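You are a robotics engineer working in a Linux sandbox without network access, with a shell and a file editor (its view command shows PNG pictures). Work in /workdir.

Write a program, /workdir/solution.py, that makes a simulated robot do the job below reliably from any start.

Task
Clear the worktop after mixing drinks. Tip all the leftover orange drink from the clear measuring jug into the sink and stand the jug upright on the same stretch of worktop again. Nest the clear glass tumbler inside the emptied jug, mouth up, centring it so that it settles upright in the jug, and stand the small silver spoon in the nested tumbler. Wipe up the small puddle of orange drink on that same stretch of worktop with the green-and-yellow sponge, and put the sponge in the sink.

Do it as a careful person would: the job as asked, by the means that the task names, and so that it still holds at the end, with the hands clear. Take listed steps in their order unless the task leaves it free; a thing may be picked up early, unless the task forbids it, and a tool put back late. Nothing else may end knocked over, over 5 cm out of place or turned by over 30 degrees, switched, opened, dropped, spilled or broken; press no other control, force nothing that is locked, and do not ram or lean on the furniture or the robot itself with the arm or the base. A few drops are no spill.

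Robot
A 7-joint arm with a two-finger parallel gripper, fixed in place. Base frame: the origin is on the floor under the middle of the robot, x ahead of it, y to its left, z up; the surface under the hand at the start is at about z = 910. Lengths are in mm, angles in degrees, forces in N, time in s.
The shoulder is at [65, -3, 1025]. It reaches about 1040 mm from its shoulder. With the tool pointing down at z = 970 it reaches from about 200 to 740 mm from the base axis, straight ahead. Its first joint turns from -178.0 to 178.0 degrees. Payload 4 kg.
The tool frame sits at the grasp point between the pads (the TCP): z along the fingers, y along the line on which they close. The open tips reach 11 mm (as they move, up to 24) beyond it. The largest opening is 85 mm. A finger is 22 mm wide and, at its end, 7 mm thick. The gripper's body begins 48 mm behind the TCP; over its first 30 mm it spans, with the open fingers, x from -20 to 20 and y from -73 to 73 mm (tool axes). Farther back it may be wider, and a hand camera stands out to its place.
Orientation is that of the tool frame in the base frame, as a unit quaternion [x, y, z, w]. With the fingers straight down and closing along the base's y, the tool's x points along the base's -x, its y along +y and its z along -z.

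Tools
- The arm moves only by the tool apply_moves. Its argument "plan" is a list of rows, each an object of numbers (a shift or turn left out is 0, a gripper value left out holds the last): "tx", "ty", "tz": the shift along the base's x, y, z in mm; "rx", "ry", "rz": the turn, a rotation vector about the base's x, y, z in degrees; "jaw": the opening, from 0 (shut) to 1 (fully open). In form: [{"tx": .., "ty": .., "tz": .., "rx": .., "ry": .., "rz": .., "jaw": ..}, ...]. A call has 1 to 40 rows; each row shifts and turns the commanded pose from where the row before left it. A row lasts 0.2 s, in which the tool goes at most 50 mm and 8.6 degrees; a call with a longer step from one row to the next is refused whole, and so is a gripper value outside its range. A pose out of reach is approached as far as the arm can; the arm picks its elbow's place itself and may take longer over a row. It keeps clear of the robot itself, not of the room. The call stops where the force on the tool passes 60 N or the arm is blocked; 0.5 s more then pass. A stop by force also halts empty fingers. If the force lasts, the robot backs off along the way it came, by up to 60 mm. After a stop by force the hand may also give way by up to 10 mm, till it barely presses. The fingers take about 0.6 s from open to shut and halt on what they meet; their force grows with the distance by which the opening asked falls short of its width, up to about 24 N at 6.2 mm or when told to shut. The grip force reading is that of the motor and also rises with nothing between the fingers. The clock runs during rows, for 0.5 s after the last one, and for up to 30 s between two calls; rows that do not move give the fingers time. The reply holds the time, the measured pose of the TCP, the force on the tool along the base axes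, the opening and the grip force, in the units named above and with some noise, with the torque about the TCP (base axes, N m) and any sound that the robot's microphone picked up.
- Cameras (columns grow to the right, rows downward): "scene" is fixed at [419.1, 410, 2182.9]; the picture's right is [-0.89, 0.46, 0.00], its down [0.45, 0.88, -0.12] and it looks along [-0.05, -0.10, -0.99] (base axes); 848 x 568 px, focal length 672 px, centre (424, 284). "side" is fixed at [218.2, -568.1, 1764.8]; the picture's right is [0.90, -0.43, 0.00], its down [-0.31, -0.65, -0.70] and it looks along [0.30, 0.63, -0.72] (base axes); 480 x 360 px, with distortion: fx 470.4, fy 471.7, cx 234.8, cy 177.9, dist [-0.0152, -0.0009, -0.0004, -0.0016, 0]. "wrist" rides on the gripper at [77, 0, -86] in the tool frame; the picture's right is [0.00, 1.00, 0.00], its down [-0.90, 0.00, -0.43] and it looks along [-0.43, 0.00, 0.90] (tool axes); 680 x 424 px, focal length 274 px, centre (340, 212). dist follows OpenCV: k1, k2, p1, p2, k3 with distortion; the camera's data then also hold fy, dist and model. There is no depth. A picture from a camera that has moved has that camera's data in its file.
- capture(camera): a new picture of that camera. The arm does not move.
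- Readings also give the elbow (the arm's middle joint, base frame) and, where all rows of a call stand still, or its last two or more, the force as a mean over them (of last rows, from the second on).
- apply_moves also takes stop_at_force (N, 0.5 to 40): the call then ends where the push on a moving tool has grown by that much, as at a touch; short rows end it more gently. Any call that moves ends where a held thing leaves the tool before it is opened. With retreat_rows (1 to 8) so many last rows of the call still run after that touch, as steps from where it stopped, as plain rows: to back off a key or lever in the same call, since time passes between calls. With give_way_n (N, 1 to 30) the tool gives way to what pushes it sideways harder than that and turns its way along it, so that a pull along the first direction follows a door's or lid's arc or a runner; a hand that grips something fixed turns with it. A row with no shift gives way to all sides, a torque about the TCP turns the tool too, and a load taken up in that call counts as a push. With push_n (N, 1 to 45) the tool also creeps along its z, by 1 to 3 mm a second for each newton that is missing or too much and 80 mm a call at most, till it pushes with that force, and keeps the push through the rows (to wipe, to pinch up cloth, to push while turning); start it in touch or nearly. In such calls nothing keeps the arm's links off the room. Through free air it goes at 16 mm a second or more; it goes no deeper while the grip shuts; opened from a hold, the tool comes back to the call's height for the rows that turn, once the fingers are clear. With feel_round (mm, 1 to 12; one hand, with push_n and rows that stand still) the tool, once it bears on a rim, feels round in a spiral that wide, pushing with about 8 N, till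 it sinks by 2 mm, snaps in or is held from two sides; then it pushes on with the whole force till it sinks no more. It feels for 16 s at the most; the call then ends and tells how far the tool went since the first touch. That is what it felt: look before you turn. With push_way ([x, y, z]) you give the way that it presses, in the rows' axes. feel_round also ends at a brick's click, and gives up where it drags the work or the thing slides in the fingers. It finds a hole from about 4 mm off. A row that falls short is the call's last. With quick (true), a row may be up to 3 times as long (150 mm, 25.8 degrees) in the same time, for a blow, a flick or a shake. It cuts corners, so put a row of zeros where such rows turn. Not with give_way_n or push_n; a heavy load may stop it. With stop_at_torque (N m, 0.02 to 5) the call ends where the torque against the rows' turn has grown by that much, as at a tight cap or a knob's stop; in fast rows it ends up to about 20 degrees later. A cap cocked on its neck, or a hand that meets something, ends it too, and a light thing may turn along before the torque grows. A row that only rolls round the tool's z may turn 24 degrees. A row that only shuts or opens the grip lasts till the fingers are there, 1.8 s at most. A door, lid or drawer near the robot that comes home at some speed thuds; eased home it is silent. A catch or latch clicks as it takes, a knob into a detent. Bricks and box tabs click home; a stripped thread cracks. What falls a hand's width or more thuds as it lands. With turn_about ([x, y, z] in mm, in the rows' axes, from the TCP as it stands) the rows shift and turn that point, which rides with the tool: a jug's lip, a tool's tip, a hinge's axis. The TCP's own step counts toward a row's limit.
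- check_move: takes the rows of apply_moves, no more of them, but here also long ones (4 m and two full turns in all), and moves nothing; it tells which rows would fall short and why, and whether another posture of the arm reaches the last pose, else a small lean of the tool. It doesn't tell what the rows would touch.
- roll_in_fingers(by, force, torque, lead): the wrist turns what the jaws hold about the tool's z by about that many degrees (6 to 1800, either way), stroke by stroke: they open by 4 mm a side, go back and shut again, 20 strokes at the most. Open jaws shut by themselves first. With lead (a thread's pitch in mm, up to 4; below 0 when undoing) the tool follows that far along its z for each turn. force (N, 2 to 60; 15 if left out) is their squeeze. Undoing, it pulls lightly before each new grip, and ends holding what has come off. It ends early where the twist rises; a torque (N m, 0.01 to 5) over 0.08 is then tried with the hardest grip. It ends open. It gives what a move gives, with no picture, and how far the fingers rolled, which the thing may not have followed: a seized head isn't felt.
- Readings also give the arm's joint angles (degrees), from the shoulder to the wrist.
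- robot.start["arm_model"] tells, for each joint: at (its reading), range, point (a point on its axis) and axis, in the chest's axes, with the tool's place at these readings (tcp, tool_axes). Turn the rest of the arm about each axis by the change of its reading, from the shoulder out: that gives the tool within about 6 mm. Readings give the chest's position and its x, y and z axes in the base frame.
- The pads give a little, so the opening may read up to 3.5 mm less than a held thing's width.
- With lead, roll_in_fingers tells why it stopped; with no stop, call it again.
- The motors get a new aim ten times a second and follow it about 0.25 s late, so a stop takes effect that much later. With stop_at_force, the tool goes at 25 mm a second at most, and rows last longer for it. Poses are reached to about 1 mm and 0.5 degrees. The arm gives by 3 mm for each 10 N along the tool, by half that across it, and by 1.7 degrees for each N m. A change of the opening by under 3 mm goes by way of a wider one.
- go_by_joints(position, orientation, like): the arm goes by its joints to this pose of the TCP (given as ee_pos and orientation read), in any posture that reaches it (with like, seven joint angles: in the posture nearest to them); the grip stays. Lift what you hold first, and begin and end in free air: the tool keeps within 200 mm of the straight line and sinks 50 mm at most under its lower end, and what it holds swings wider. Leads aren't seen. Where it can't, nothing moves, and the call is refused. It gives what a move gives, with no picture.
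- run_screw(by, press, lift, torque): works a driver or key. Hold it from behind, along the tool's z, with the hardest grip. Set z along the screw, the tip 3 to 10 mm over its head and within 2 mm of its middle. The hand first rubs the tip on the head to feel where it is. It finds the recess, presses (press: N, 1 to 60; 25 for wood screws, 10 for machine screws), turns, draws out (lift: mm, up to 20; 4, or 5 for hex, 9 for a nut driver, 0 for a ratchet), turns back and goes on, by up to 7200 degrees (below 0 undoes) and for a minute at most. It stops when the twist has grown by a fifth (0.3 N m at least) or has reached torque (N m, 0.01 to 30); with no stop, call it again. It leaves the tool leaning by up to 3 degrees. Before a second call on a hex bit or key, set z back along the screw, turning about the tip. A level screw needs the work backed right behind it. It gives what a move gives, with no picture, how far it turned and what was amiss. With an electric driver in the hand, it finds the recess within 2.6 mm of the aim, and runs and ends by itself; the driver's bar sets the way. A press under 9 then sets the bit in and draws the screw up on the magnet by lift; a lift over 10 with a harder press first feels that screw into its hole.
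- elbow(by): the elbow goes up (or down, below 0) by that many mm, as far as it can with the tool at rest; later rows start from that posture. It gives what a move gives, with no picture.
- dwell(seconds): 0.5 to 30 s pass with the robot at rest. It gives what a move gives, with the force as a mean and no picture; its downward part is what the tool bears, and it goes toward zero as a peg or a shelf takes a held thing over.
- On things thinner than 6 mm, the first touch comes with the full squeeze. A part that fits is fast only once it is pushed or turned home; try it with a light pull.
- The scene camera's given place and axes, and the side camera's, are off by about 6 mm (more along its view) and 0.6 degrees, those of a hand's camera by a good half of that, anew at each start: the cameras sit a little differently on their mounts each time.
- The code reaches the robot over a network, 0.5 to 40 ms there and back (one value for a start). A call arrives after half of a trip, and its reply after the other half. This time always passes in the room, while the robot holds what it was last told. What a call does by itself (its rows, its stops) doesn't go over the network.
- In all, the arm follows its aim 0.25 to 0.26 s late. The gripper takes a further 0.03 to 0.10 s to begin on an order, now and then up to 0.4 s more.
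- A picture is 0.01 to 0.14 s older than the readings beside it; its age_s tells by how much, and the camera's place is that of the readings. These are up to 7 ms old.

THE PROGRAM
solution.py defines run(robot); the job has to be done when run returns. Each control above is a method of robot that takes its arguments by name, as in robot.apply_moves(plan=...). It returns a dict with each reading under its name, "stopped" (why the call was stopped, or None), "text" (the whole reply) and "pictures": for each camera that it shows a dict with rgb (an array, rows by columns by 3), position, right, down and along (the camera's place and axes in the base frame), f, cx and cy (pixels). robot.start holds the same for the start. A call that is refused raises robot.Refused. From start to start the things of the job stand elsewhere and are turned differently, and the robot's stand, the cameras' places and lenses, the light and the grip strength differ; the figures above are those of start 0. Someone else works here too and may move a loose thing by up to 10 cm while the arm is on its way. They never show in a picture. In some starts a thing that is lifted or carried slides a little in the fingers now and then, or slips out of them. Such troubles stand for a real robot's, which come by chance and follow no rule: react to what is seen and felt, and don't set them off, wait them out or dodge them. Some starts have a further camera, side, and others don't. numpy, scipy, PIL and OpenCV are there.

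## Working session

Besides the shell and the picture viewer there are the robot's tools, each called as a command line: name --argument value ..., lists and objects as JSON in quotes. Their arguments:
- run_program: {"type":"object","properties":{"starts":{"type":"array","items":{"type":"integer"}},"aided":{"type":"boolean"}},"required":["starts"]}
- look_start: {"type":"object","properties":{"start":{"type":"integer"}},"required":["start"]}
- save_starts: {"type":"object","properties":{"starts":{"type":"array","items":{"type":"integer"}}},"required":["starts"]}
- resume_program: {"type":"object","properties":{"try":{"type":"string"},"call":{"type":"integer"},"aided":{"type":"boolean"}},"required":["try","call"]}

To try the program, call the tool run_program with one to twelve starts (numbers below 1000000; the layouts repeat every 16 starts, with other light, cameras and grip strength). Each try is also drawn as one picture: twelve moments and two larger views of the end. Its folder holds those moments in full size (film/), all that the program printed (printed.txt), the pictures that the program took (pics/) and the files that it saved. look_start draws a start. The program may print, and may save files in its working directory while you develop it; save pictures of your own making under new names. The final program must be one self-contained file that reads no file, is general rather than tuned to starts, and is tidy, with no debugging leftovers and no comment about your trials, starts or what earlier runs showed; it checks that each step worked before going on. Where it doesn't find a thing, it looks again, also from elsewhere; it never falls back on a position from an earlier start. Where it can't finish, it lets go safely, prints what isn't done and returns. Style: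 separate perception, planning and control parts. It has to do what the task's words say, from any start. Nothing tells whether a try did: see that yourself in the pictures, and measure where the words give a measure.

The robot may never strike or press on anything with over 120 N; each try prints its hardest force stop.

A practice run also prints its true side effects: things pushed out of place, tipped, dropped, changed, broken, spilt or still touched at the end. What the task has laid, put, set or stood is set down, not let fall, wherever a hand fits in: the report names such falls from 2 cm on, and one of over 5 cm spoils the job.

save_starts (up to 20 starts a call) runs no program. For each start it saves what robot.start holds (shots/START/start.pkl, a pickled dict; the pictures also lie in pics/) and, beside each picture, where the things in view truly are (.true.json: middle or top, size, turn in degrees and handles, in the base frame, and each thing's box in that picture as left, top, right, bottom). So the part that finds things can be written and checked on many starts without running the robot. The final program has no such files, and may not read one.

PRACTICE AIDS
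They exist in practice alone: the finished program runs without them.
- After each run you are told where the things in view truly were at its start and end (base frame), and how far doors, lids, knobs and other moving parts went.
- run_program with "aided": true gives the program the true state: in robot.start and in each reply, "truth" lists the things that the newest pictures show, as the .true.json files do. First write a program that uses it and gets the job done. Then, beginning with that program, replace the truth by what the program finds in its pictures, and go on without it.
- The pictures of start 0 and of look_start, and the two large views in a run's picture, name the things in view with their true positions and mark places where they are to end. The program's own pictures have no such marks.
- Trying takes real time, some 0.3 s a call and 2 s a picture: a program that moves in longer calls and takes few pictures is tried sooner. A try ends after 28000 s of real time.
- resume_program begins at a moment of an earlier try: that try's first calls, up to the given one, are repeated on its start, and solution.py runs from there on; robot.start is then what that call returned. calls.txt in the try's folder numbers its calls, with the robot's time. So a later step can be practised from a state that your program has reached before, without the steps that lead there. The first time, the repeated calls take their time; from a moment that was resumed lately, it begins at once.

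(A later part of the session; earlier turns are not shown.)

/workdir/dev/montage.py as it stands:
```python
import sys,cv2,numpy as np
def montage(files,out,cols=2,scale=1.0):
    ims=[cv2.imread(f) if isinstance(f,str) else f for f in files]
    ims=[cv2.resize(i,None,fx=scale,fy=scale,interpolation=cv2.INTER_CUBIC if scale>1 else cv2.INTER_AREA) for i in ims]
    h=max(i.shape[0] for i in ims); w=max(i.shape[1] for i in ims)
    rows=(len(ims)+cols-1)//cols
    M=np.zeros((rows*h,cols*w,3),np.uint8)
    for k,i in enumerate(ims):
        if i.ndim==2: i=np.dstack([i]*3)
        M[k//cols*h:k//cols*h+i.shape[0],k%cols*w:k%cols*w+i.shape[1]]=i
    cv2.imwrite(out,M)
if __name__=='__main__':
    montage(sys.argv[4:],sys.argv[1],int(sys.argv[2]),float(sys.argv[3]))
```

```bash
cd /workdir; cat src/c1_views.py src/c2_worktop.py
```

```text
# =============================================================================================
# Perception
# =============================================================================================

def blur(image, sigma):
    return cv2.GaussianBlur(image, (0, 0), sigma)


def blur_where(image, where, sigma):
    """A blur that takes in only the pixels `where`."""
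    weight = where.astype(np.float32)
    if image.ndim == 3:
        return blur(image * weight[..., None], sigma) / (blur(weight, sigma)[..., None] + 1e-4)
    return blur(image * weight, sigma) / (blur(weight, sigma) + 1e-4)


def shrink(mask, pixels):
    disc = cv2.getStructuringElement(cv2.MORPH_ELLIPSE, (2 * pixels + 1,) * 2)
    return cv2.erode(mask.astype(np.uint8), disc, borderValue=0) > 0


def sample(image, pixels, outside=np.nan):
    """The image at pixels of any leading shape."""
    flat = np.asarray(pixels, np.float32).reshape(-1, pixels.shape[-2], 2)
    parts = [cv2.remap(image, flat[first:first + 30000], None, cv2.INTER_LINEAR, borderValue=(outside,) * 4)
             for first in range(0, len(flat), 30000)]
    return np.concatenate(parts).reshape(pixels.shape[:-1] + image.shape[2:])


def climb(score, start, steps, about=np.eye(4), reach=2, rounds=3, shrinking=2.5):
    """The pose near `start` that scores best, and its score. `steps` are the first strides along
    and about the pose's own axes; those that are 0 stay as they are."""
    strides = np.array(list(itertools.product(*[np.arange(-reach, reach + 1) * step if step else [0.0] for step in steps])))
    for _ in range(rounds):
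        poses = start @ pose(strides[:, :3], turn(strides[:, 3:]))
        scores = score(poses @ about)
        start, strides = poses[np.argmax(scores)], strides / shrinking
    return start @ about, float(scores.max())


@dataclass
class Grid:
    """A level raster: columns run along a frame's x, rows along its y."""
    frame: np.ndarray
    xs: np.ndarray
    ys: np.ndarray

    @classmethod
    def over(cls, frame, x_range, y_range, cell):
        return cls(frame, np.arange(*x_range, cell), np.arange(*y_range, cell))

    @classmethod
    def around(cls, centre, half, cell):
        return cls.over(pose(at_height(centre, 0)), (-half, half + cell / 2), (-half, half + cell / 2), cell)

    @property
    def cell(self):
        return self.xs[1] - self.xs[0]

    def place(self, column, row, z):
        column, row = np.broadcast_arrays(column, row)
        points = apply(self.frame, np.stack([self.xs[0] + column * self.cell, self.ys[0] + row * self.cell,
                                             0.0 * row], -1))
        points[..., 2] = z
        return points

    def index(self, points):
        """Column and row, not rounded."""
        return (apply(inverse(self.frame), points)[..., :2] - [self.xs[0], self.ys[0]]) / self.cell

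    def points(self, z):
        return self.place(np.arange(len(self.xs)), np.arange(len(self.ys))[:, None], z)


class View:
    """One picture and its camera. `fix` corrects the camera's given place, in its own frame.
    The hand camera's views are told the gripper's opening, and leave the fingers out."""

    def __init__(self, picture, opening=None, fix=np.eye(4)):
        self.rgb = np.asarray(picture["rgb"], np.float32)
        self.given = pose(picture["position"], np.stack([picture[k] for k in ("right", "down", "along")], 1))
        self.focal, self.centre = picture["f"], np.array([picture["cx"], picture["cy"]]) - 0.5
        self.opening = opening
        self.correct(fix)

    def correct(self, fix, margin=9):
        self.fix, self.camera = fix, self.given @ fix
        self.clear = np.ones(self.rgb.shape[:2], np.uint8)
        if self.opening is not None:
            tip, half = fingertip(min(self.opening, FULLY_OPEN)), self.opening / 2
            parts = [(11, [(half, tip), (half + 8, tip), (half, tip - 40), (half + 9, tip - 40)]),
                     (19, [(half, tip - 42), (half + 10, tip - 42), (half - 4, tip - 55), (8, -72), (40, -72)]),
                     (12, [(half, tip - 40), (half + 31, tip - 45), (70, -72), (30, -72)]),
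                     (21, [(0, -50), (20, -50), (0, -72), (20, -72)])]
            for (width, outline), side in itertools.product(parts, (-1, 1)):
                self.hide(apply(self.tool, [(x, side * y, z) for y, z in outline for x in (-width, width)]), margin)

    def hide(self, corners, margin):
        """Leaves out the part of the picture that a convex body covers."""
        hull = cv2.convexHull(self.project(corners).astype(np.int32))
        cv2.fillConvexPoly(self.clear, hull, 0)
        cv2.polylines(self.clear, [hull], True, 0, 2 * margin)

    def without(self, corners, margin=2):
        view = copy(self)
        view.clear = self.clear.copy()
        if (apply(inverse(self.camera), corners)[:, 2] > 5.0).all():
            view.hide(corners, margin)
        return view

    @property
    def place(self):
        return self.camera[:3, 3]

    @property
    def tool(self):
        """The tool's pose, in a view of the hand camera."""
        return self.given @ inverse(pose(CAMERA_ON_TOOL) @ spin(y=-CAMERA_PITCH) @ spin(z=90.0))

    def project(self, points):
        local = apply(inverse(self.camera), points)
        depth = local[..., 2:]
        return np.where(depth > 5.0, self.centre + self.focal * local[..., :2] / np.maximum(depth, 5.0), -1e3)

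    def lift(self, pixels, z, fix=None):
        """Where the rays through these pixels meet the level z."""
        camera = self.camera if fix is None else self.given @ fix
        flat = (np.asarray(pixels, float) - self.centre) / self.focal
        rays = flat @ camera[:3, :2].T + camera[:3, 2]
        return camera[:3, 3] + rays * (z - camera[2, 3]) / rays[..., 2:]

    def flatten(self, grid, z, steepest=62.0):
        """The picture as it would lie on the level z, and where it can be trusted."""
        points = grid.points(z)
        pixels = self.project(points).astype(np.float32)
        pixels_per_cell = grid.cell * self.focal / max(self.place[2] - z, 80.0)
        image = blur(self.rgb, 0.35 * pixels_per_cell) if pixels_per_cell > 1.5 else self.rgb
        flat = cv2.remap(image, pixels, None, cv2.INTER_LINEAR, borderMode=cv2.BORDER_REPLICATE)
        seen = cv2.remap(self.clear, pixels, None, cv2.INTER_NEAREST) > 0
        return flat, seen & (unit(self.place - points)[..., 2] > np.cos(np.radians(steepest)))


def log_grey(rgb):
    return np.log(rgb.mean(-1) + 12.0)


def grain(flat, seen, fine=0.7, coarse=6.0):
    """The stone's speckle, free of shading and exposure."""
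    grey = log_grey(flat)
    return np.where(seen, blur_where(grey, seen, fine) - blur_where(grey, seen, coarse), 0).astype(np.float32)


def summit(scores):
    """Column, row and value of the highest score, to a fraction of a cell."""
    row, column = np.unravel_index(np.argmax(scores), scores.shape)

    def refine(line, k):
        if not 0 < k < len(line) - 1:
            return float(k)
        return k + 0.5 * (line[k - 1] - line[k + 1]) / min(line[k - 1] - 2 * line[k] + line[k + 1], -1e-9)

    return refine(scores[row], column), refine(scores[:, column], row), float(scores[row, column])


def match_speckle(a, b, grid, z, reach, size=18):
    """Pixels of two views that show the same patches of the worktop, at most `reach` mm apart."""
    layers = []
    for view in (a, b):
        flat, seen = view.flatten(grid, z, steepest=55.0)
        layers += [grain(flat, seen), seen]
    grain_a, seen_a, grain_b, seen_b = layers
    slack = int(np.ceil(reach / grid.cell))
    edge, pairs = size + slack, []
    for row in range(edge, len(grid.ys) - edge, 2 * size):
        for column in range(edge, len(grid.xs) - edge, 2 * size):
            inner = np.s_[row - size:row + size + 1, column - size:column + size + 1]
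            outer = np.s_[row - edge:row + edge + 1, column - edge:column + edge + 1]
            if seen_a[inner].all() and seen_b[outer].mean() > 0.9 and grain_a[inner].std() > 0.07:
                x, y, likeness = summit(cv2.matchTemplate(grain_b[outer], grain_a[inner], cv2.TM_CCOEFF_NORMED))
                if likeness > 0.55 and max(abs(x - slack), abs(y - slack)) < slack - 0.5:
                    pairs.append((column, row, column + x - slack, row + y - slack))
    pairs = np.reshape(pairs, (-1, 4))
    return a.project(grid.place(*pairs.T[:2], z)), b.project(grid.place(*pairs.T[2:], z))


def small_move(x):
    return pose(x[:3], turn(x[3:6]))


def calibrate_wrist(views, kitchen):
    """The error of the hand camera's mount: that which makes the stone's speckle lie in the same
    place in all the views. The views are put right by it."""
    grid, z = Grid.over(kitchen, (SINK_PLATE[1], FAR_END), (FRONT_EDGE, BACK_WALL), 1.4), kitchen[2, 3]
    x = np.zeros(6)
    for reach in (26.0, 4.0):
        matches = [(a, b, *match_speckle(a, b, grid, z, reach)) for a, b in itertools.combinations(views, 2)]

        def misfit(x):
            fix = small_move(x)
            gaps = [(a.lift(pa, z, fix) - b.lift(pb, z, fix))[:, :2].ravel() for a, b, pa, pb in matches]
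            return np.concatenate(gaps + [0.3 * x / [4, 4, 4, 0.5, 0.5, 0.5]])

        for scale in (3.0, 0.4):
            x = optimize.least_squares(misfit, x, loss="cauchy", f_scale=scale).x
        for view in views:
            view.correct(small_move(x))
    return small_move(x)


def calibrate_scene(scene, views, kitchen):
    """The error of the fixed camera's place, from the calibrated hand camera's views."""
    grid, z = Grid.over(kitchen, (SINK_PLATE[1], FAR_END), (FRONT_EDGE, BACK_WALL), 2.2), kitchen[2, 3]
    x = np.zeros(6)
    for reach in (45.0, 7.0):
        matches = [(view, *match_speckle(view, scene, grid, z, reach, size=14)) for view in views]
        places = np.concatenate([view.lift(pixels, z) for view, pixels, _ in matches])
        pixels = np.concatenate([pixels for _, _, pixels in matches])

        def misfit(x):
            gaps = (scene.lift(pixels, z, small_move(x)) - places)[:, :2].ravel()
            return np.concatenate([gaps, 0.5 * x / [6, 6, 12, 0.6, 0.6, 0.6]])

        for scale in (10.0, 0.8):
            x = optimize.least_squares(misfit, x, loss="cauchy", f_scale=scale).x
        scene.correct(small_move(x))
    return scene.fix


def stone(flat, seen, cell):
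    """From -1 to 1: how much each spot of a flattened picture looks like the speckled stone."""
    speckle = np.abs(grain(flat, seen, 0.6, 7.0 / cell))
    speckle = cv2.medianBlur(np.clip(speckle * 800.0, 0, 255).astype(np.uint8), 2 * int(7.0 / cell) + 1) / 800.0
    return np.where(seen, np.clip((speckle - 0.05) / 0.025, -1.0, 1.0), 0.0).astype(np.float32)


def on_stone(kitchen, points, margin=0.0):
    """Which points are over the stone, at least `margin` from its edges and from the sink."""
    x, y, _ = np.moveaxis(apply(inverse(kitchen), points), -1, 0)
    left, right, front, back = SINK_PLATE
    inside = np.minimum(FAR_END - x, np.minimum(y - FRONT_EDGE, BACK_WALL - y))
    off_sink = np.maximum(np.maximum(left - x, x - right), np.maximum(front - y, y - back))
    return np.minimum(inside, off_sink) > margin


def find_kitchen(views):
    """The kitchen frame, from where the views show stone; None if no such worktop is in them."""
    grid = Grid.around((0.0, 0.0), 1500.0, 2.5)
    look = sum(stone(*view.flatten(grid, WORKTOP_Z), grid.cell) for view in views).clip(-1, 1)
    coarse = cv2.resize(look[:-1, :-1], None, fx=0.2, fy=0.2, interpolation=cv2.INTER_AREA)
    window = Grid.around((0.0, 0.0), 825.0, 12.5).points(0.0)
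    padded, found = np.pad(coarse, len(window) // 2), []
    for yaw in np.arange(0.0, 360.0, 3.0):
        kitchen = spin(z=yaw) @ shift(x=-350.0)
        near = (np.abs(apply(spin(z=-yaw), window)) < [720.0, 380.0, 1.0]).all(-1)
        plan = (near * (2.0 * on_stone(kitchen, window) - 1.0)).astype(np.float32)
        column, row, score = summit(cv2.matchTemplate(padded, plan, cv2.TM_CCORR))
        found.append((score / near.sum(), pose(grid.place(5 * column + 2, 5 * row + 2, WORKTOP_Z)) @ kitchen))
    score, kitchen = max(found, key=lambda pair: pair[0])
    return align_kitchen(views, kitchen) if score > 0.35 else None


def align_kitchen(views, kitchen):
    """Moves the kitchen frame till the worktop's and the sink's edges lie on those in the views."""
    left, right, front, back = SINK_PLATE
    edges = [((left, FRONT_EDGE), (FAR_END, FRONT_EDGE)), ((FAR_END, FRONT_EDGE), (FAR_END, BACK_WALL)),
             ((FAR_END, BACK_WALL), (right, BACK_WALL)), ((right, back), (right, front)), ((right, front), (left, front))]
    points, inward = [], []
    for a, b in edges:
        line = np.linspace((*a, 0.0), (*b, 0.0), int(np.hypot(*np.subtract(b, a)) / 6.0))[4:-4]
        points.append(line)
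        inward.append(np.broadcast_to(np.cross(UP, unit(line[-1] - line[0])), line.shape))
    points, inward = np.concatenate(points), np.concatenate(inward)
    grid = Grid.over(kitchen, (left - 60.0, FAR_END + 60.0), (FRONT_EDGE - 60.0, BACK_WALL + 60.0), 2.0)
    layers = [view.flatten(grid, kitchen[2, 3]) for view in views]
    for width in (16.0, 6.0, 2.5):
        greys = [np.where(shrink(seen, 3), blur(log_grey(flat), 0.5 * width / grid.cell), np.nan) for flat, seen in layers]

        def contrast(kitchens):
            sides = [grid.index(apply(kitchens, points + side * width * inward)) for side in (-1, 1)]
            return sum(np.nansum(np.clip(sample(grey, sides[0]) - sample(grey, sides[1]), 0.0, 0.6), -1) for grey in greys)

        kitchen = climb(contrast, kitchen @ shift(x=350.0), [width / 2, width / 2, 0, 0, 0, width / 12], about=shift(x=-350.0))[0]
    return kitchen


def opened(mask, pixels):
    """The parts of a mask that a disc of this radius fits into."""
    disc = cv2.getStructuringElement(cv2.MORPH_ELLIPSE, (2 * pixels + 1,) * 2)
    return cv2.morphologyEx(mask.astype(np.uint8), cv2.MORPH_OPEN, disc) > 0


def grown(mask, pixels):
    return ~shrink(np.pad(~mask, pixels, constant_values=True), pixels)[pixels:-pixels, pixels:-pixels]


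def stone_colour(view, kitchen):
    grid = Grid.over(kitchen, (SINK_PLATE[1], FAR_END), (FRONT_EDGE, BACK_WALL), 3.0)
    flat, seen = view.flatten(grid, kitchen[2, 3])
    return np.median(np.log(blur(flat, 0.7)[seen] + 8.0), 0) if seen.any() else np.zeros(3)


def tints(flat, colour):
    """How much brighter a flattened view is than stone of that colour, and how much more amber,
    which is the hue both of wood and of a film of the drink."""
    red, green, blue = np.moveaxis(np.log(blur(flat, 1.0) + 8.0) - colour, -1, 0)
    yellow = 0.5 * (red + green) - blue
    return (red + green + blue) / 3.0, np.minimum(yellow, 0.3) - 2.0 * np.abs(red - green - 0.45 * yellow)


def footprints(things, grid, margin):
    """The cells under the job's own things."""
    points = grid.points(0.0)[..., :2]
    under = np.zeros(points.shape[:2], bool)
    for name, posts in POSTS.items():
        if getattr(things, name) is not None:
            for x, radius, _ in posts:
                under |= np.linalg.norm(points - apply(getattr(things, name), [x, 0, 0])[:2], axis=-1) < radius + margin
    return under


def hull(name, place):
    """Corners of a convex body round a thing."""
    ring = heading(np.arange(0, 360, 30.0))
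    return apply(place, np.concatenate([[x, 0, z] + radius * ring for x, radius, top in POSTS[name] for z in (0, top)]))


def circles(mask):
    """A few circles (column, row, radius) that cover a mask closely."""
    labels, count = ndimage.label(mask)
    for label in range(1, count + 1):
        cells = np.argwhere(labels == label)[:, ::-1].astype(np.float32)
        along = cells @ np.linalg.svd(cells - cells.mean(0), full_matrices=False)[2][0]
        length = np.ptp(along) + 1.0
        pieces = max(1, int(length / max(len(cells) / length, 12.0)))
        piece = ((along - along.min()) / length * pieces).astype(int)
        for k in np.unique(piece):
            centre, radius = cv2.minEnclosingCircle(cells[piece == k])
            yield *centre, radius


def find_bystanders(views, things):
    """Posts that cover whatever else stands on the worktop, carved level by level from all the views."""
    grid = Grid.over(things.kitchen, (SINK_PLATE[1], FAR_END), (FRONT_EDGE, BACK_WALL), 2.0)
    if things.jug is not None:
        views = [view.without(hull("jug", things.jug)) for view in views]
    colours = [stone_colour(view, things.kitchen) for view in views]
    allowed, posts = on_stone(things.kitchen, grid.points(0.0), 10.0) & ~footprints(things, grid, 8.0), []
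    if things.puddle is not None:
        allowed &= np.linalg.norm(grid.points(things.level) - things.puddle[:3, 3], axis=-1) > things.puddle_radius + 5.0
    for height in (7.0, *np.arange(30.0, 200.0, 20.0)):
        white = wooden = seeing = 0
        for view, colour in zip(views, colours):
            flat, seen = view.flatten(grid, things.level + height)
            bright, amber = tints(flat, colour)
            wood = seen & (amber > 0.1) & (bright > 0.0)
            white, wooden, seeing = white + (seen & (bright > 0.5) & ~wood), wooden + wood, seeing + seen
        if posts:
            mask = opened(allowed & (seeing > 1) & (white == seeing), 1)
        else:
            # Glare is white in a view or two, but not in three.
            mask = opened(allowed & ((white > np.maximum(0.7 * seeing, 2)) | (wooden > 0.6 * seeing)), 1)
            labels, _ = ndimage.label(mask)
            mask &= (np.bincount(labels.ravel()) * grid.cell ** 2 > 500.0)[labels]
        if not mask.any():
            break
        posts += [(*grid.place(column, row, 0.0)[:2], radius * grid.cell + 2.0, height + 16.0)
                  for column, row, radius in circles(mask)]
        allowed = grown(mask, 1)
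    return posts


def median_tints(views, things, grid):
    """The tints of each cell of the stone, as most views show them; 0 where none does."""
    layers = []
    for view in views:
        flat, seen = view.flatten(grid, things.level)
        layers.append(np.where(seen, tints(flat, stone_colour(view, things.kitchen)), np.nan))
    layers = np.sort(layers, 0)
    middle = np.maximum(np.isfinite(layers).sum(0) - 1, 0) // 2
    return np.nan_to_num(np.take_along_axis(layers, middle[None], 0)[0]).astype(np.float32)


def find_puddle(views, things):
    """The puddle's pose, or None, and its radius. Unlike wood, it is darker than the stone round it."""
    grid = Grid.over(things.kitchen, (SINK_PLATE[1], FAR_END), (FRONT_EDGE, BACK_WALL), 2.0)
    free = on_stone(things.kitchen, grid.points(things.level), 4.0) & ~footprints(things, grid, 8.0)
    bright, amber = median_tints(views, things, grid)
    paler = np.maximum(blur(bright, 3.0) - blur_where(bright, free, 20.0), 0.0)
    column, row, strength = summit(blur(np.maximum(amber - 1.5 * paler, 0.0) * free, 6.0))
    if strength < 0.11:
        return None, 0.0
    stain = opened(free & (blur(amber, 1.0) > 0.08), 2).astype(np.uint8)
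    labels, _ = ndimage.label(cv2.circle(stain, (round(column), round(row)), 5, 1, -1))
    rows, columns = np.nonzero(labels == labels[round(row), round(column)])
    (column, row), radius = cv2.minEnclosingCircle(np.column_stack([columns, rows]).astype(np.float32))
    return pose(grid.place(column, row, things.level)), radius * grid.cell
```

```bash
cd /workdir; head -16 runs/015_start52/dev.txt | cut -c1-260; echo; head -24 runs/015_start53/dev.txt | cut -c1-260; echo; sed -n 20,45p runs/015_start51/dev.txt | cut -c1-220; cat dev/lib.py
```

```text
1 survey/find_worktop scene
2 survey/look/travel/swing 4.3 [457.8, 36.1, 1241.2] F [0.7, -0.2, 0.2] w 84.9 0.2 q [0, 12, -11, 57, 5, 107, 112] 
3 survey/look/travel/swing 7.5 [536.1, -49.2, 1230.9] F [-1.0, -0.4, -0.4] w 84.9 0.1 q [-6, 20, -8, 49, 10, 103, 62] 
4 survey/look/travel/swing 10.8 [593.5, -152.2, 1215.9] F [-0.8, -0.1, 0.0] w 84.9 0.1 q [-12, 28, -4, 41, 14, 99, 12] 
5 survey/look/travel/swing 14.0 [626.2, -265.5, 1198.8] F [-0.3, 0.2, -0.7] w 84.9 0.0 q [-17, 36, -1, 32, 18, 96, -37] 
6 survey/look/travel/swing 17.2 [634.8, -381.8, 1181.4] F [-0.7, 0.2, 1.0] w 84.9 0.0 q [-23, 43, -1, 25, 25, 91, -88] 
7 survey/look/snap wrist
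8 survey/look/travel/swing 20.7 [695.0, -228.1, 1199.2] F [0.1, 0.0, 0.0] w 84.9 0.1 q [-15, 44, -3, 18, 14, 98, -34] 
9 survey/look/snap wrist
10 survey/look/travel/swing 22.2 [613.1, -192.9, 1204.6] F [-0.2, -0.1, -0.5] w 84.9 0.2 q [-11, 41, 1, 18, 16, 113, -48] 
11 survey/look/snap wrist
12 survey/look/travel/swing 23.8 [526.1, -371.6, 1203.1] F [-0.4, 0.4, 0.4] w 84.9 0.1 q [-29, 44, 0, 14, 20, 115, -63] 
13 survey/look/snap wrist
!!! Trouble: nothing within reach
14 clear_hand/rise/go 25.5 [526.3, -371.1, 1203.1] F [0.0, -0.4, 0.3] w 84.9 0.1 q [-29, 44, 0, 14, 20, 115, -63] 
15 survey/look/travel/swing 27.5 [634.6, -382.1, 1181.1] F [0.3, 0.3, -0.6] w 84.9 0.0 q [-23, 44, 0, 24, 24, 92, -87] 

1 survey/find_worktop scene
2 survey/look/travel/swing 4.1 [641.1, -273.0, 1195.0] F [0.2, -0.4, -0.5] w 85.2 0.1 q [-15, 39, 2, 28, 20, 96, -69] 
3 survey/look/snap wrist
4 survey/look/travel/swing 5.9 [511.0, -277.5, 1204.5] F [-0.6, 0.4, 0.8] w 85.2 0.1 q [-24, 33, -1, 33, 16, 112, -50] 
5 survey/look/snap wrist
6 survey/look/travel/swing 9.2 [443.0, -383.9, 1201.8] F [0.0, -0.7, -0.9] w 85.2 0.2 q [-34, 36, -2, 29, 23, 114, -98] 
7 survey/look/snap wrist
8 survey/look/travel/swing 11.3 [571.7, -427.7, 1187.0] F [-0.2, 0.1, -0.8] w 85.2 0.1 q [-30, 38, 0, 34, 22, 88, -72] 
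9 survey/look/snap wrist
10 survey/look/travel/swing 14.7 [703.8, -474.8, 1157.3] F [0.2, 0.5, -0.1] w 85.2 0.1 q [-34, 41, 0, 42, 9, 54, -22] 
11 survey/look/snap wrist
12 survey/look/travel/swing 18.0 [710.5, -421.3, 1148.1] F [0.2, 0.1, -0.6] w 85.2 0.1 q [-36, 42, -1, 38, -7, 64, 27] 
13 survey/look/travel/swing 21.2 [719.8, -354.9, 1166.3] F [0.4, -0.3, 0.6] w 85.2 0.1 q [-39, 43, -3, 32, -22, 74, 76] 
14 survey/look/snap wrist
15 survey scene
   # calibrate_wrist (array([2.6, 1.9, 2.7]), array([-0.1, -0.2, -0. ])) t3.0
   # find jug n6 score 26.8 at [ 582.8 -504.3] err [-0.9 -1.6  0.5] yaw 0 t6.2
   # find tumbler n6 score 28.3 at [ 633.2 -365.7] err [-0.8 -1.7  0. ] yaw -10 t1.3
   # find spoon n6 score 30.0 at [ 394.7 -600.8] err [-2.3 -1.8  0. ] yaw 1 t7.8
   # find sponge n6 score 27.2 at [ 564.5 -244.9] err [-0.5 -2.9 -0.5] yaw 63 t2.8
   # find_puddle False t0.3
   # find_bystanders (36, np.float64(166.0)) t1.6
!!! Trouble: the hand cannot get at the jug
16 clear_hand/rise/go 49.7 [719.8, -355.0, 1166.2] F [-0.8, -0.6, -0.1] w 85.2 0.2 q [-39, 43, -3, 32, -22, 74, 76] 

   # find tumbler n6 score 24.9 at [ 429.5 -265.9] err [ 0.5 -1.9  0. ] yaw -19 t1.3
   # find spoon n6 score 32.9 at [ 429.1 -682.6] err [-1.9 -0.6  0. ] yaw 0 t7.9
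   # find sponge n6 score 22.6 at [ 651.1 -107.3] err [-1.9 -3.3 -0.5] yaw 13 t2.4
   # find_puddle (array([ 394.1, -157.7,    0. ]), 30) t0.2
   # find_bystanders (23, np.float64(126.0)) t1.1
18 empty_jug/take/pick_up/set_fingers 51.2 [420.5, -166.1, 1203.6] F [-0.2, -0.4, -0.6] w 34.4 0.1 q [-41, 8, -2, 72, -19, 96, 77] 
19 empty_jug/take/pick_up/set_fingers/rest 52.3 [420.5, -166.1, 1203.6] F [-0.4, -1.0, 0.1] w 34.4 0.1 q [-41, 8, -2, 72, -19, 96, 77] 
20 empty_jug/take/pick_up/travel/swing 55.4 [496.0, -270.3, 1152.3] F [0.6, -0.5, 0.5] w 34.4 0.0 q [-36, 22, 0, 61, -6, 89, 31] 
21 empty_jug/take/pick_up/travel/swing 58.5 [576.9, -356.4, 1097.9] F [0.3, 0.2, 0.0] w 34.4 0.0 q [-31, 35, 0, 50, 7, 81, -15] 
22 empty_jug/take/pick_up/aimed/snap wrist
   # find jug n1 score 14.8 at [ 539.5 -404.6] err [-1.2 -0.6  0.5] yaw 1 t0.6
23 empty_jug/take/pick_up/feel 61.5 [578.9, -361.1, 1061.6] F [-0.6, 0.3, 0.1] w 34.4 0.1 q [-31, 35, 1, 56, 7, 75, -16] 
24 empty_jug/take/pick_up/aimed/snap wrist
   # find jug n1 score 13.3 at [ 540.2 -403.8] err [-0.6  1.   0.5] yaw 5 t0.6
25 empty_jug/take/pick_up/feel 63.7 [580.1, -363.0, 1043.2] F [-0.2, -0.1, 0.1] w 34.4 0.1 q [-31, 36, 1, 58, 7, 72, -16] 
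26 empty_jug/take/pick_up/close_on/set_fingers 64.8 [580.3, -363.0, 1043.5] F [0.3, 0.1, 0.5] w 5.7 28.9 q [-31, 36, 0, 58, 7, 72, -16] 
27 empty_jug/take/pick_up/close_on/set_fingers/rest 65.9 [580.3, -363.0, 1043.5] F [-0.7, 0.7, -0.1] w 5.7 28.7 q [-31, 36, 0, 58, 7, 72, -16] 
28 empty_jug/take/pick_up/go 67.2 [579.8, -362.8, 1063.5] F [0.2, -0.6, -3.6] w 5.7 28.7 q [-31, 36, 1, 55, 7, 76, -15] 
29 empty_jug/take/pick_up/go 70.0 [580.6, -362.7, 1168.1] F [-0.6, 0.3, -3.1] w 5.7 29.0 q [-31, 40, 2, 28, 6, 99, -12] 
30 empty_jug/take/pick_up/snap wrist
   HELD jug true centre in tool [-3.5 42.2 64.2] thought [-4.8 42.9 65.2] tilt 1 w 5.7
   # find_in_hand jug score 14.5 apart 8.8 centre [-4.2 46.1 64.8] turn [-0.7 -0.8 -0.9] t2.2
31 empty_jug/go 80.2 [419.8, 363.3, 1168.6] F [-0.6, -0.5, -2.5] w 5.7 28.8 q [21, 20, -38, 66, 15, 82, 3] 
32 empty_jug/snap wrist
   HELD jug true centre in tool [-4.1 42.4 64.6] thought [-4.8 42.9 65.2] tilt 1 w 5.7
   # find_in_hand jug score 13.8 apart 20.0 centre [-7.6 45.5 65.7] turn [-2.3 -3.1  0.4] t2.8
import sys,pickle,glob,time,os,json
sys.path.insert(0,'/workdir/dev')
from montage import montage
def DEBUG(*a): print('   #',*a)
for _f in sorted(glob.glob('/workdir/src/[a-f]*.py')): exec(compile(open(_f).read(),_f,'exec'))
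np.set_printoptions(precision=1,suppress=True,linewidth=170)
def things(rep): return {a['name']:a for a in rep.get('truth') or []}
def trueK(T):
    sk=T['sink bowl inside']; return pose(at_height(sk['top'],910))@spin(z=sk['yaw'])
def loadlog(d):
    L=pickle.load(open(glob.glob(f'/workdir/runs/{d}*/log.pkl')[0],'rb')); w=85; V=[]; T={}
    for i,(*_,r) in enumerate(L):
        w=r.get('grip_width',w); T={**T,**things(r)}
        for c,p in r.get('pictures',{}).items():
            if c=='side': continue
            v=View(p,min(w,85) if c=='wrist' else None); v.T=T; v.call=i; v.opening=w; V.append(v)
    return L,V
def u8(x): return np.clip(x,0,255).astype(np.uint8)
def bgr(x): return u8(x)[::-1,:,::-1]
def true_things(T,z=910.):
    K=trueK(T); th=Things(K)
    def P(n,dy=0): t=T[n]; return pose(at_height(t['centre'],z))@spin(z=t['yaw']+dy)
    th.jug=P('measuring jug',180)@shift(14); th.tumbler=P('tumbler'); th.spoon=P('spoon')
    c=np.array(T['sponge']['corners']); e=[c[1]-c[0],c[2]-c[1]]; e=max(e,key=lambda a:np.hypot(*a[:2]))
    th.sponge=pose(at_height(T['sponge']['centre'],z))@spin(z=bearing(e))
    th.puddle=K@shift(392,-160); th.puddle_radius=30.
    th.bystanders=[(*apply(K,[893,48,0])[:2],r,h) for r,h in((60,25),(38,60),(12,127))]+[(*apply(K,[x,212,0])[:2],14 if x<790 else 28,18) for x in range(580,880,35)]
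    return th
def loadshot(i):
    s=pickle.load(open(f'/workdir/shots/{i}/start.pkl','rb')); T={}
    for f in glob.glob(f'/workdir/shots/{i}/pics/*.true.json'):
        for t in json.load(open(f))['things']: T.setdefault(t['name'],t)
    return s,T
class Rec: pass
def load(run,recal=False):
    d=sorted(glob.glob(f'/workdir/runs/*{run}/log.pkl'))[-1]; L=pickle.load(open(d,'rb')); R=Rec(); R.L=L; R.V=[]; R.S=[]; R.name=run; w=85; T={}; tool=None
    for i,(n,k,r) in enumerate(L):
        w=r.get('grip_width',w); T={**T,**things(r)}
        if 'ee_pos' in r: tool=pose(r['ee_pos'],Rotation.from_quat(r['orientation']).as_matrix())
        for c,p in r.get('pictures',{}).items():
            if c=='side': continue
            v=View(p,min(w,85) if c=='wrist' else None); v.T=T; v.call=i; v.tag=k.get('tag',''); v.tcp=tool; v.k=k; v.pic=p; v.run=run
            (R.V if c=='wrist' else R.S).append(v)
    R.tag=lambda *ts:[v for v in R.V if v.tag in ts]
    R.survey=[v for v in R.V if 'survey' in v.tag and 'worktop' not in v.tag][:6]; R.scene=next(v for v in R.S if v.call>R.survey[-1].call); c='/tmp/cal_'+d.split('/')[-2]+'.pkl'
    if recal or not os.path.exists(c):
        K=find_kitchen([R.S[0]]); fix=calibrate_wrist(R.survey,K); K=align_kitchen(R.survey,K); sf=calibrate_scene(R.scene,R.survey,K)
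        pickle.dump((K,fix,sf),open(c,'wb'))
    R.K,R.fix,R.sfix=pickle.load(open(c,'rb'))
    for v in R.V: v.correct(R.fix)
    for v in R.S: v.correct(R.sfix)
    return R
RUNS=['start%d'%n for n in (16,17,20,22,24,31)]
def show(ims,name,cols=3,scale=1.0): montage([np.ascontiguousarray(u8(i)[...,::-1]) if i.ndim==3 else cv2.cvtColor(u8(i),cv2.COLOR_GRAY2BGR) for i in ims],f'/workdir/view/{name}.png',cols,scale)
def draw(v,pts,im=None,col=(0,255,255)):
    im=np.ascontiguousarray(u8(v.rgb)) if im is None else im
    for p in v.project(pts).reshape(-1,2):
        if 0<=p[0]<im.shape[1]-1 and 0<=p[1]<im.shape[0]-1: im[int(round(p[1])),int(round(p[0]))]=col
    return im
def truth(v,name):
    n={'jug':'measuring jug'}.get(name,name); t=v.T[n]; c=np.array(t['centre'],float)
    if name=='sponge':
        k=np.array(t['corners']); e=max([k[1]-k[0],k[2]-k[1]],key=lambda a:np.hypot(*a[:2])); return pose(at_height(c,910))@spin(z=bearing(e))
    p=pose(at_height(c,910))@spin(z=t.get('yaw',0))
    return p@spin(z=180)@shift(14.6) if name=='jug' else p
def err(p,t,name):
    e=inverse(t)@p; a=bearing(e[:3,0]); a=0 if name=='tumbler' else wrap(2*a)/2 if name=='sponge' else a
    return '(%.1f %.1f %.1f°)'%(e[0,3],e[1,3],a)

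def loadpics(run):
    """Views from a run's pics folder (works for unaided runs too); opening is taken as 85 unless given."""
    d=sorted(glob.glob(f'/workdir/runs/*{run}'))[-1]; out=[]
    for f in sorted(glob.glob(d+'/pics/*.json')):
        if 'side' in f or 'true' in f: continue
        p=json.load(open(f)); p['rgb']=cv2.imread(f[:-4]+'png')[...,::-1]; v=View(p,85 if 'wrist' in f else None); v.file=f.split('/')[-1][:-5]; v.pic=p; out.append(v)
    return out

SURV=RUNS+['start%d'%n for n in (98,99,100,101,102,103,104,106,107,109,110,111)]
```

```bash
cd /workdir; sed -n 55,140p src/d_steps.py; cat dev/r6.py
```

```text
    x, y, _ = apply(grasp, [0.0, 0.0, fingertip(0.0)])
    return shift(x) @ spin(z=-wrap(2.0 * bearing(grasp[:3, 1]) - 180.0) / 2.0) @ shift(-x, -y) @ grasp


def gather(picks):
    """Last poses, grasps, last postures and badnesses of some picks, as arrays."""
    return [np.array(column) for column in zip(*[(p.path[-1], p.grasp, p.joints[-1], p.badness) for p in picks])]


class Planner:
    """Chooses views, grasps and paths. The path of a pick is: standoff, grasp, then the lift."""

    def __init__(self, start):
        self.kinematics = Kinematics(start)

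    def judge(self, things, opening, load=None, without=(), **options):
        return Judge(self.kinematics, Room(things, (load, *without)), opening, load, **options)

    def outward(self, point):
        return bearing(np.asarray(point) - self.kinematics.shoulder)

    def reach(self, point):
        return np.linalg.norm((np.asarray(point) - self.kinematics.shoulder)[..., :2], axis=-1)

    # ---- Looking and travelling

    def view(self, things, load, grasp, target, distance, roll=0.0, lean=0.0, high=6.0, aside=0.0):
        """A pose from which the hand camera sees the target, `high` degrees over the picture's middle
        and `aside` of it. The line of sight leans outward by about `lean`; the picture's top is
        about `roll` from outward."""
        leans, rolls, more = combinations(np.arange(-30, 51, 5.0), np.arange(-90, 91, 15.0), [0.0, 50.0, 100.0])
        tools = pose(target) @ spin(z=self.outward(target)) @ spin(y=-leans) @ shift(z=distance + more) \
            @ spin(z=rolls) @ spin(x=aside) @ hand_down(0.0, CAMERA_PITCH - high) @ pose(-CAMERA_ON_TOOL)
        cost = np.abs(leans - lean) / 60.0 + np.abs(rolls - roll) / 300.0 + more / 150.0
        return self.judge(things, FULLY_OPEN, load, load_on_worktop=False).best(chain(tools), cost, grasp=grasp)[0]

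    def way_up(self, things, tool, posture, opening):
        """Up over everything, drawing the empty hand in as far as the arm's reach asks."""
        draw, rise = np.arange(0.0, 241.0, 60.0), max(things.level + CLEAR_HEIGHT - tool[2, 3], 0.0)
        tops = pose(rise * UP - draw[:, None] * heading(self.outward(tool[:3, 3]))) @ tool
        return self.judge(things, opening).best(between(tool, tops, 4), draw / 300.0, posture)[0]

    def route(self, things, start, goal, opening, load=None, grasp=np.eye(4)):
        """Postures, not far apart, that lead from one posture to another clear of the room."""
        kinematics, judge = self.kinematics, self.judge(things, opening, load, load_on_worktop=False)
        ends = kinematics.frames(np.stack([start, goal]))[2]
        up, back = combinations([0.0, 70.0, 140.0, 210.0], [0.0, 80.0, 160.0, 240.0])
        offsets = up[:, None] * UP - back[:, None] * heading(self.outward(ends[:, :3, 3]))[:, None]
        raised = np.broadcast_to(np.stack([start, goal])[:, None], (2, len(up), 7))
        for part in (0.33, 0.67, 1.0):
            raised = kinematics.track(raised, pose(part * offsets) @ ends[:, None], 3)
        first, second = combinations(np.arange(len(up)), np.arange(len(up)))
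        stops = np.stack(np.broadcast_arrays(start, raised[0, first], raised[1, second], goal), 1)
        legs = [a[:, None] + np.linspace(0, 1, n)[:, None] * (b - a)[:, None]
                for a, b, n in zip(np.moveaxis(stops, 1, 0), np.moveaxis(stops, 1, 0)[1:], (4, 14, 4))]
        q = np.concatenate(legs, 1)
        gap = np.minimum(*judge.gaps(q, np.broadcast_to(grasp, (len(q), 4, 4))))
        wanted = np.clip(min(gap[0, 0], gap[0, -1]) - 3.0, 5.0, 35.0)
        detour = (up + back)[first] + (up + back)[second] + 60.0 * (first > 0) + 60.0 * (second > 0)
        badness = detour + 60.0 * np.maximum(wanted - gap.min(-1), 0.0)
        within = (np.minimum(raised - kinematics.low, kinematics.high - raised).min(-1) > 0.5) | (up + back == 0.0)
        usable = within[0, first] & within[1, second] & (gap.min(-1) > min(gap[0, 0] - 1.0, 3.0))
        if not usable.any():
            raise NoPlan("no clear route")
        k = np.argmin(np.where(usable, badness, np.inf))
        stops = stops[k, [True, first[k] > 0, second[k] > 0, True]]
        return [a + t * (b - a) for a, b in zip(stops, stops[1:])
                for t in np.linspace(0, 1, int(np.abs(b - a).max() / 55.0) + 2)[1:]]

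    # ---- Taking things

    def picks(self, things, name, grasps, cost, lift, count):
        if getattr(things, name) is None:
            raise NoPlan(f"the {name} is missing")
        tools = getattr(things, name) @ grasps
        inward = -heading(self.outward(tools[:, :3, 3]))
        paths = chain(backed_off(tools, STANDOFF), tools, shift(z=15.0) @ tools, pose(lift * (UP + 0.3 * inward)) @ tools)
        return self.judge(things, OPENINGS[name], without=[name]).best(paths, cost, grasp=grasps, count=count)

    def jug_picks(self, things):
        """Good picks of the jug that differ from one another."""
        grasps, cost = jug_grasps()
        k, rise, draw = combinations(np.arange(len(grasps)), [45.0, 125.0], [0.0, 50.0, 100.0, 160.0])
        tools = things.jug @ grasps[k]
        lifted = pose(rise[:, None] * UP - draw[:, None] * heading(self.outward(things.jug[:3, 3]))) @ tools
        clear = shift(z=20.0) @ tools
from lib import *
def probe(s,tag):
    P=Planner(s); K=find_kitchen([View(s['pictures']['scene'])]); q=np.array(s['joint angles'])
    if K is None: print(tag,'no kitchen'); return
    th=Things(K,bystanders=[(*apply(K, MIDDLE)[:2], 480.0, SPOON_POST[1])]); J=P.judge(th,85.)
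    c,r,tool=J.body(q); g=[float(J.room.gap(c[i:i+1],r[i:i+1])) for i in range(len(r))]; out=[]
    for x, y, roll, lean in SURVEY:
        try: pl=P.view(th,None,np.eye(4),apply(K,[x,y,0.]),400.,roll=roll,lean=lean); rt=P.route(th,q,pl.joints[0],85.); q=pl.joints[0]; out.append(len(rt))
        except NoPlan as e: out.append(str(e))
    print(tag,np.round(s['joint angles']),'tcp',apply(inverse(K),tool[:3,3]).round(),'gap %.0f ball %d'%(min(g),np.argmin(g)),out)
if __name__=='__main__':
    probe(pickle.load(open('/workdir/runs/014_start47/log.pkl','rb'))[0][2],47)
    for i in range(16): probe(loadshot(i)[0],i)
```

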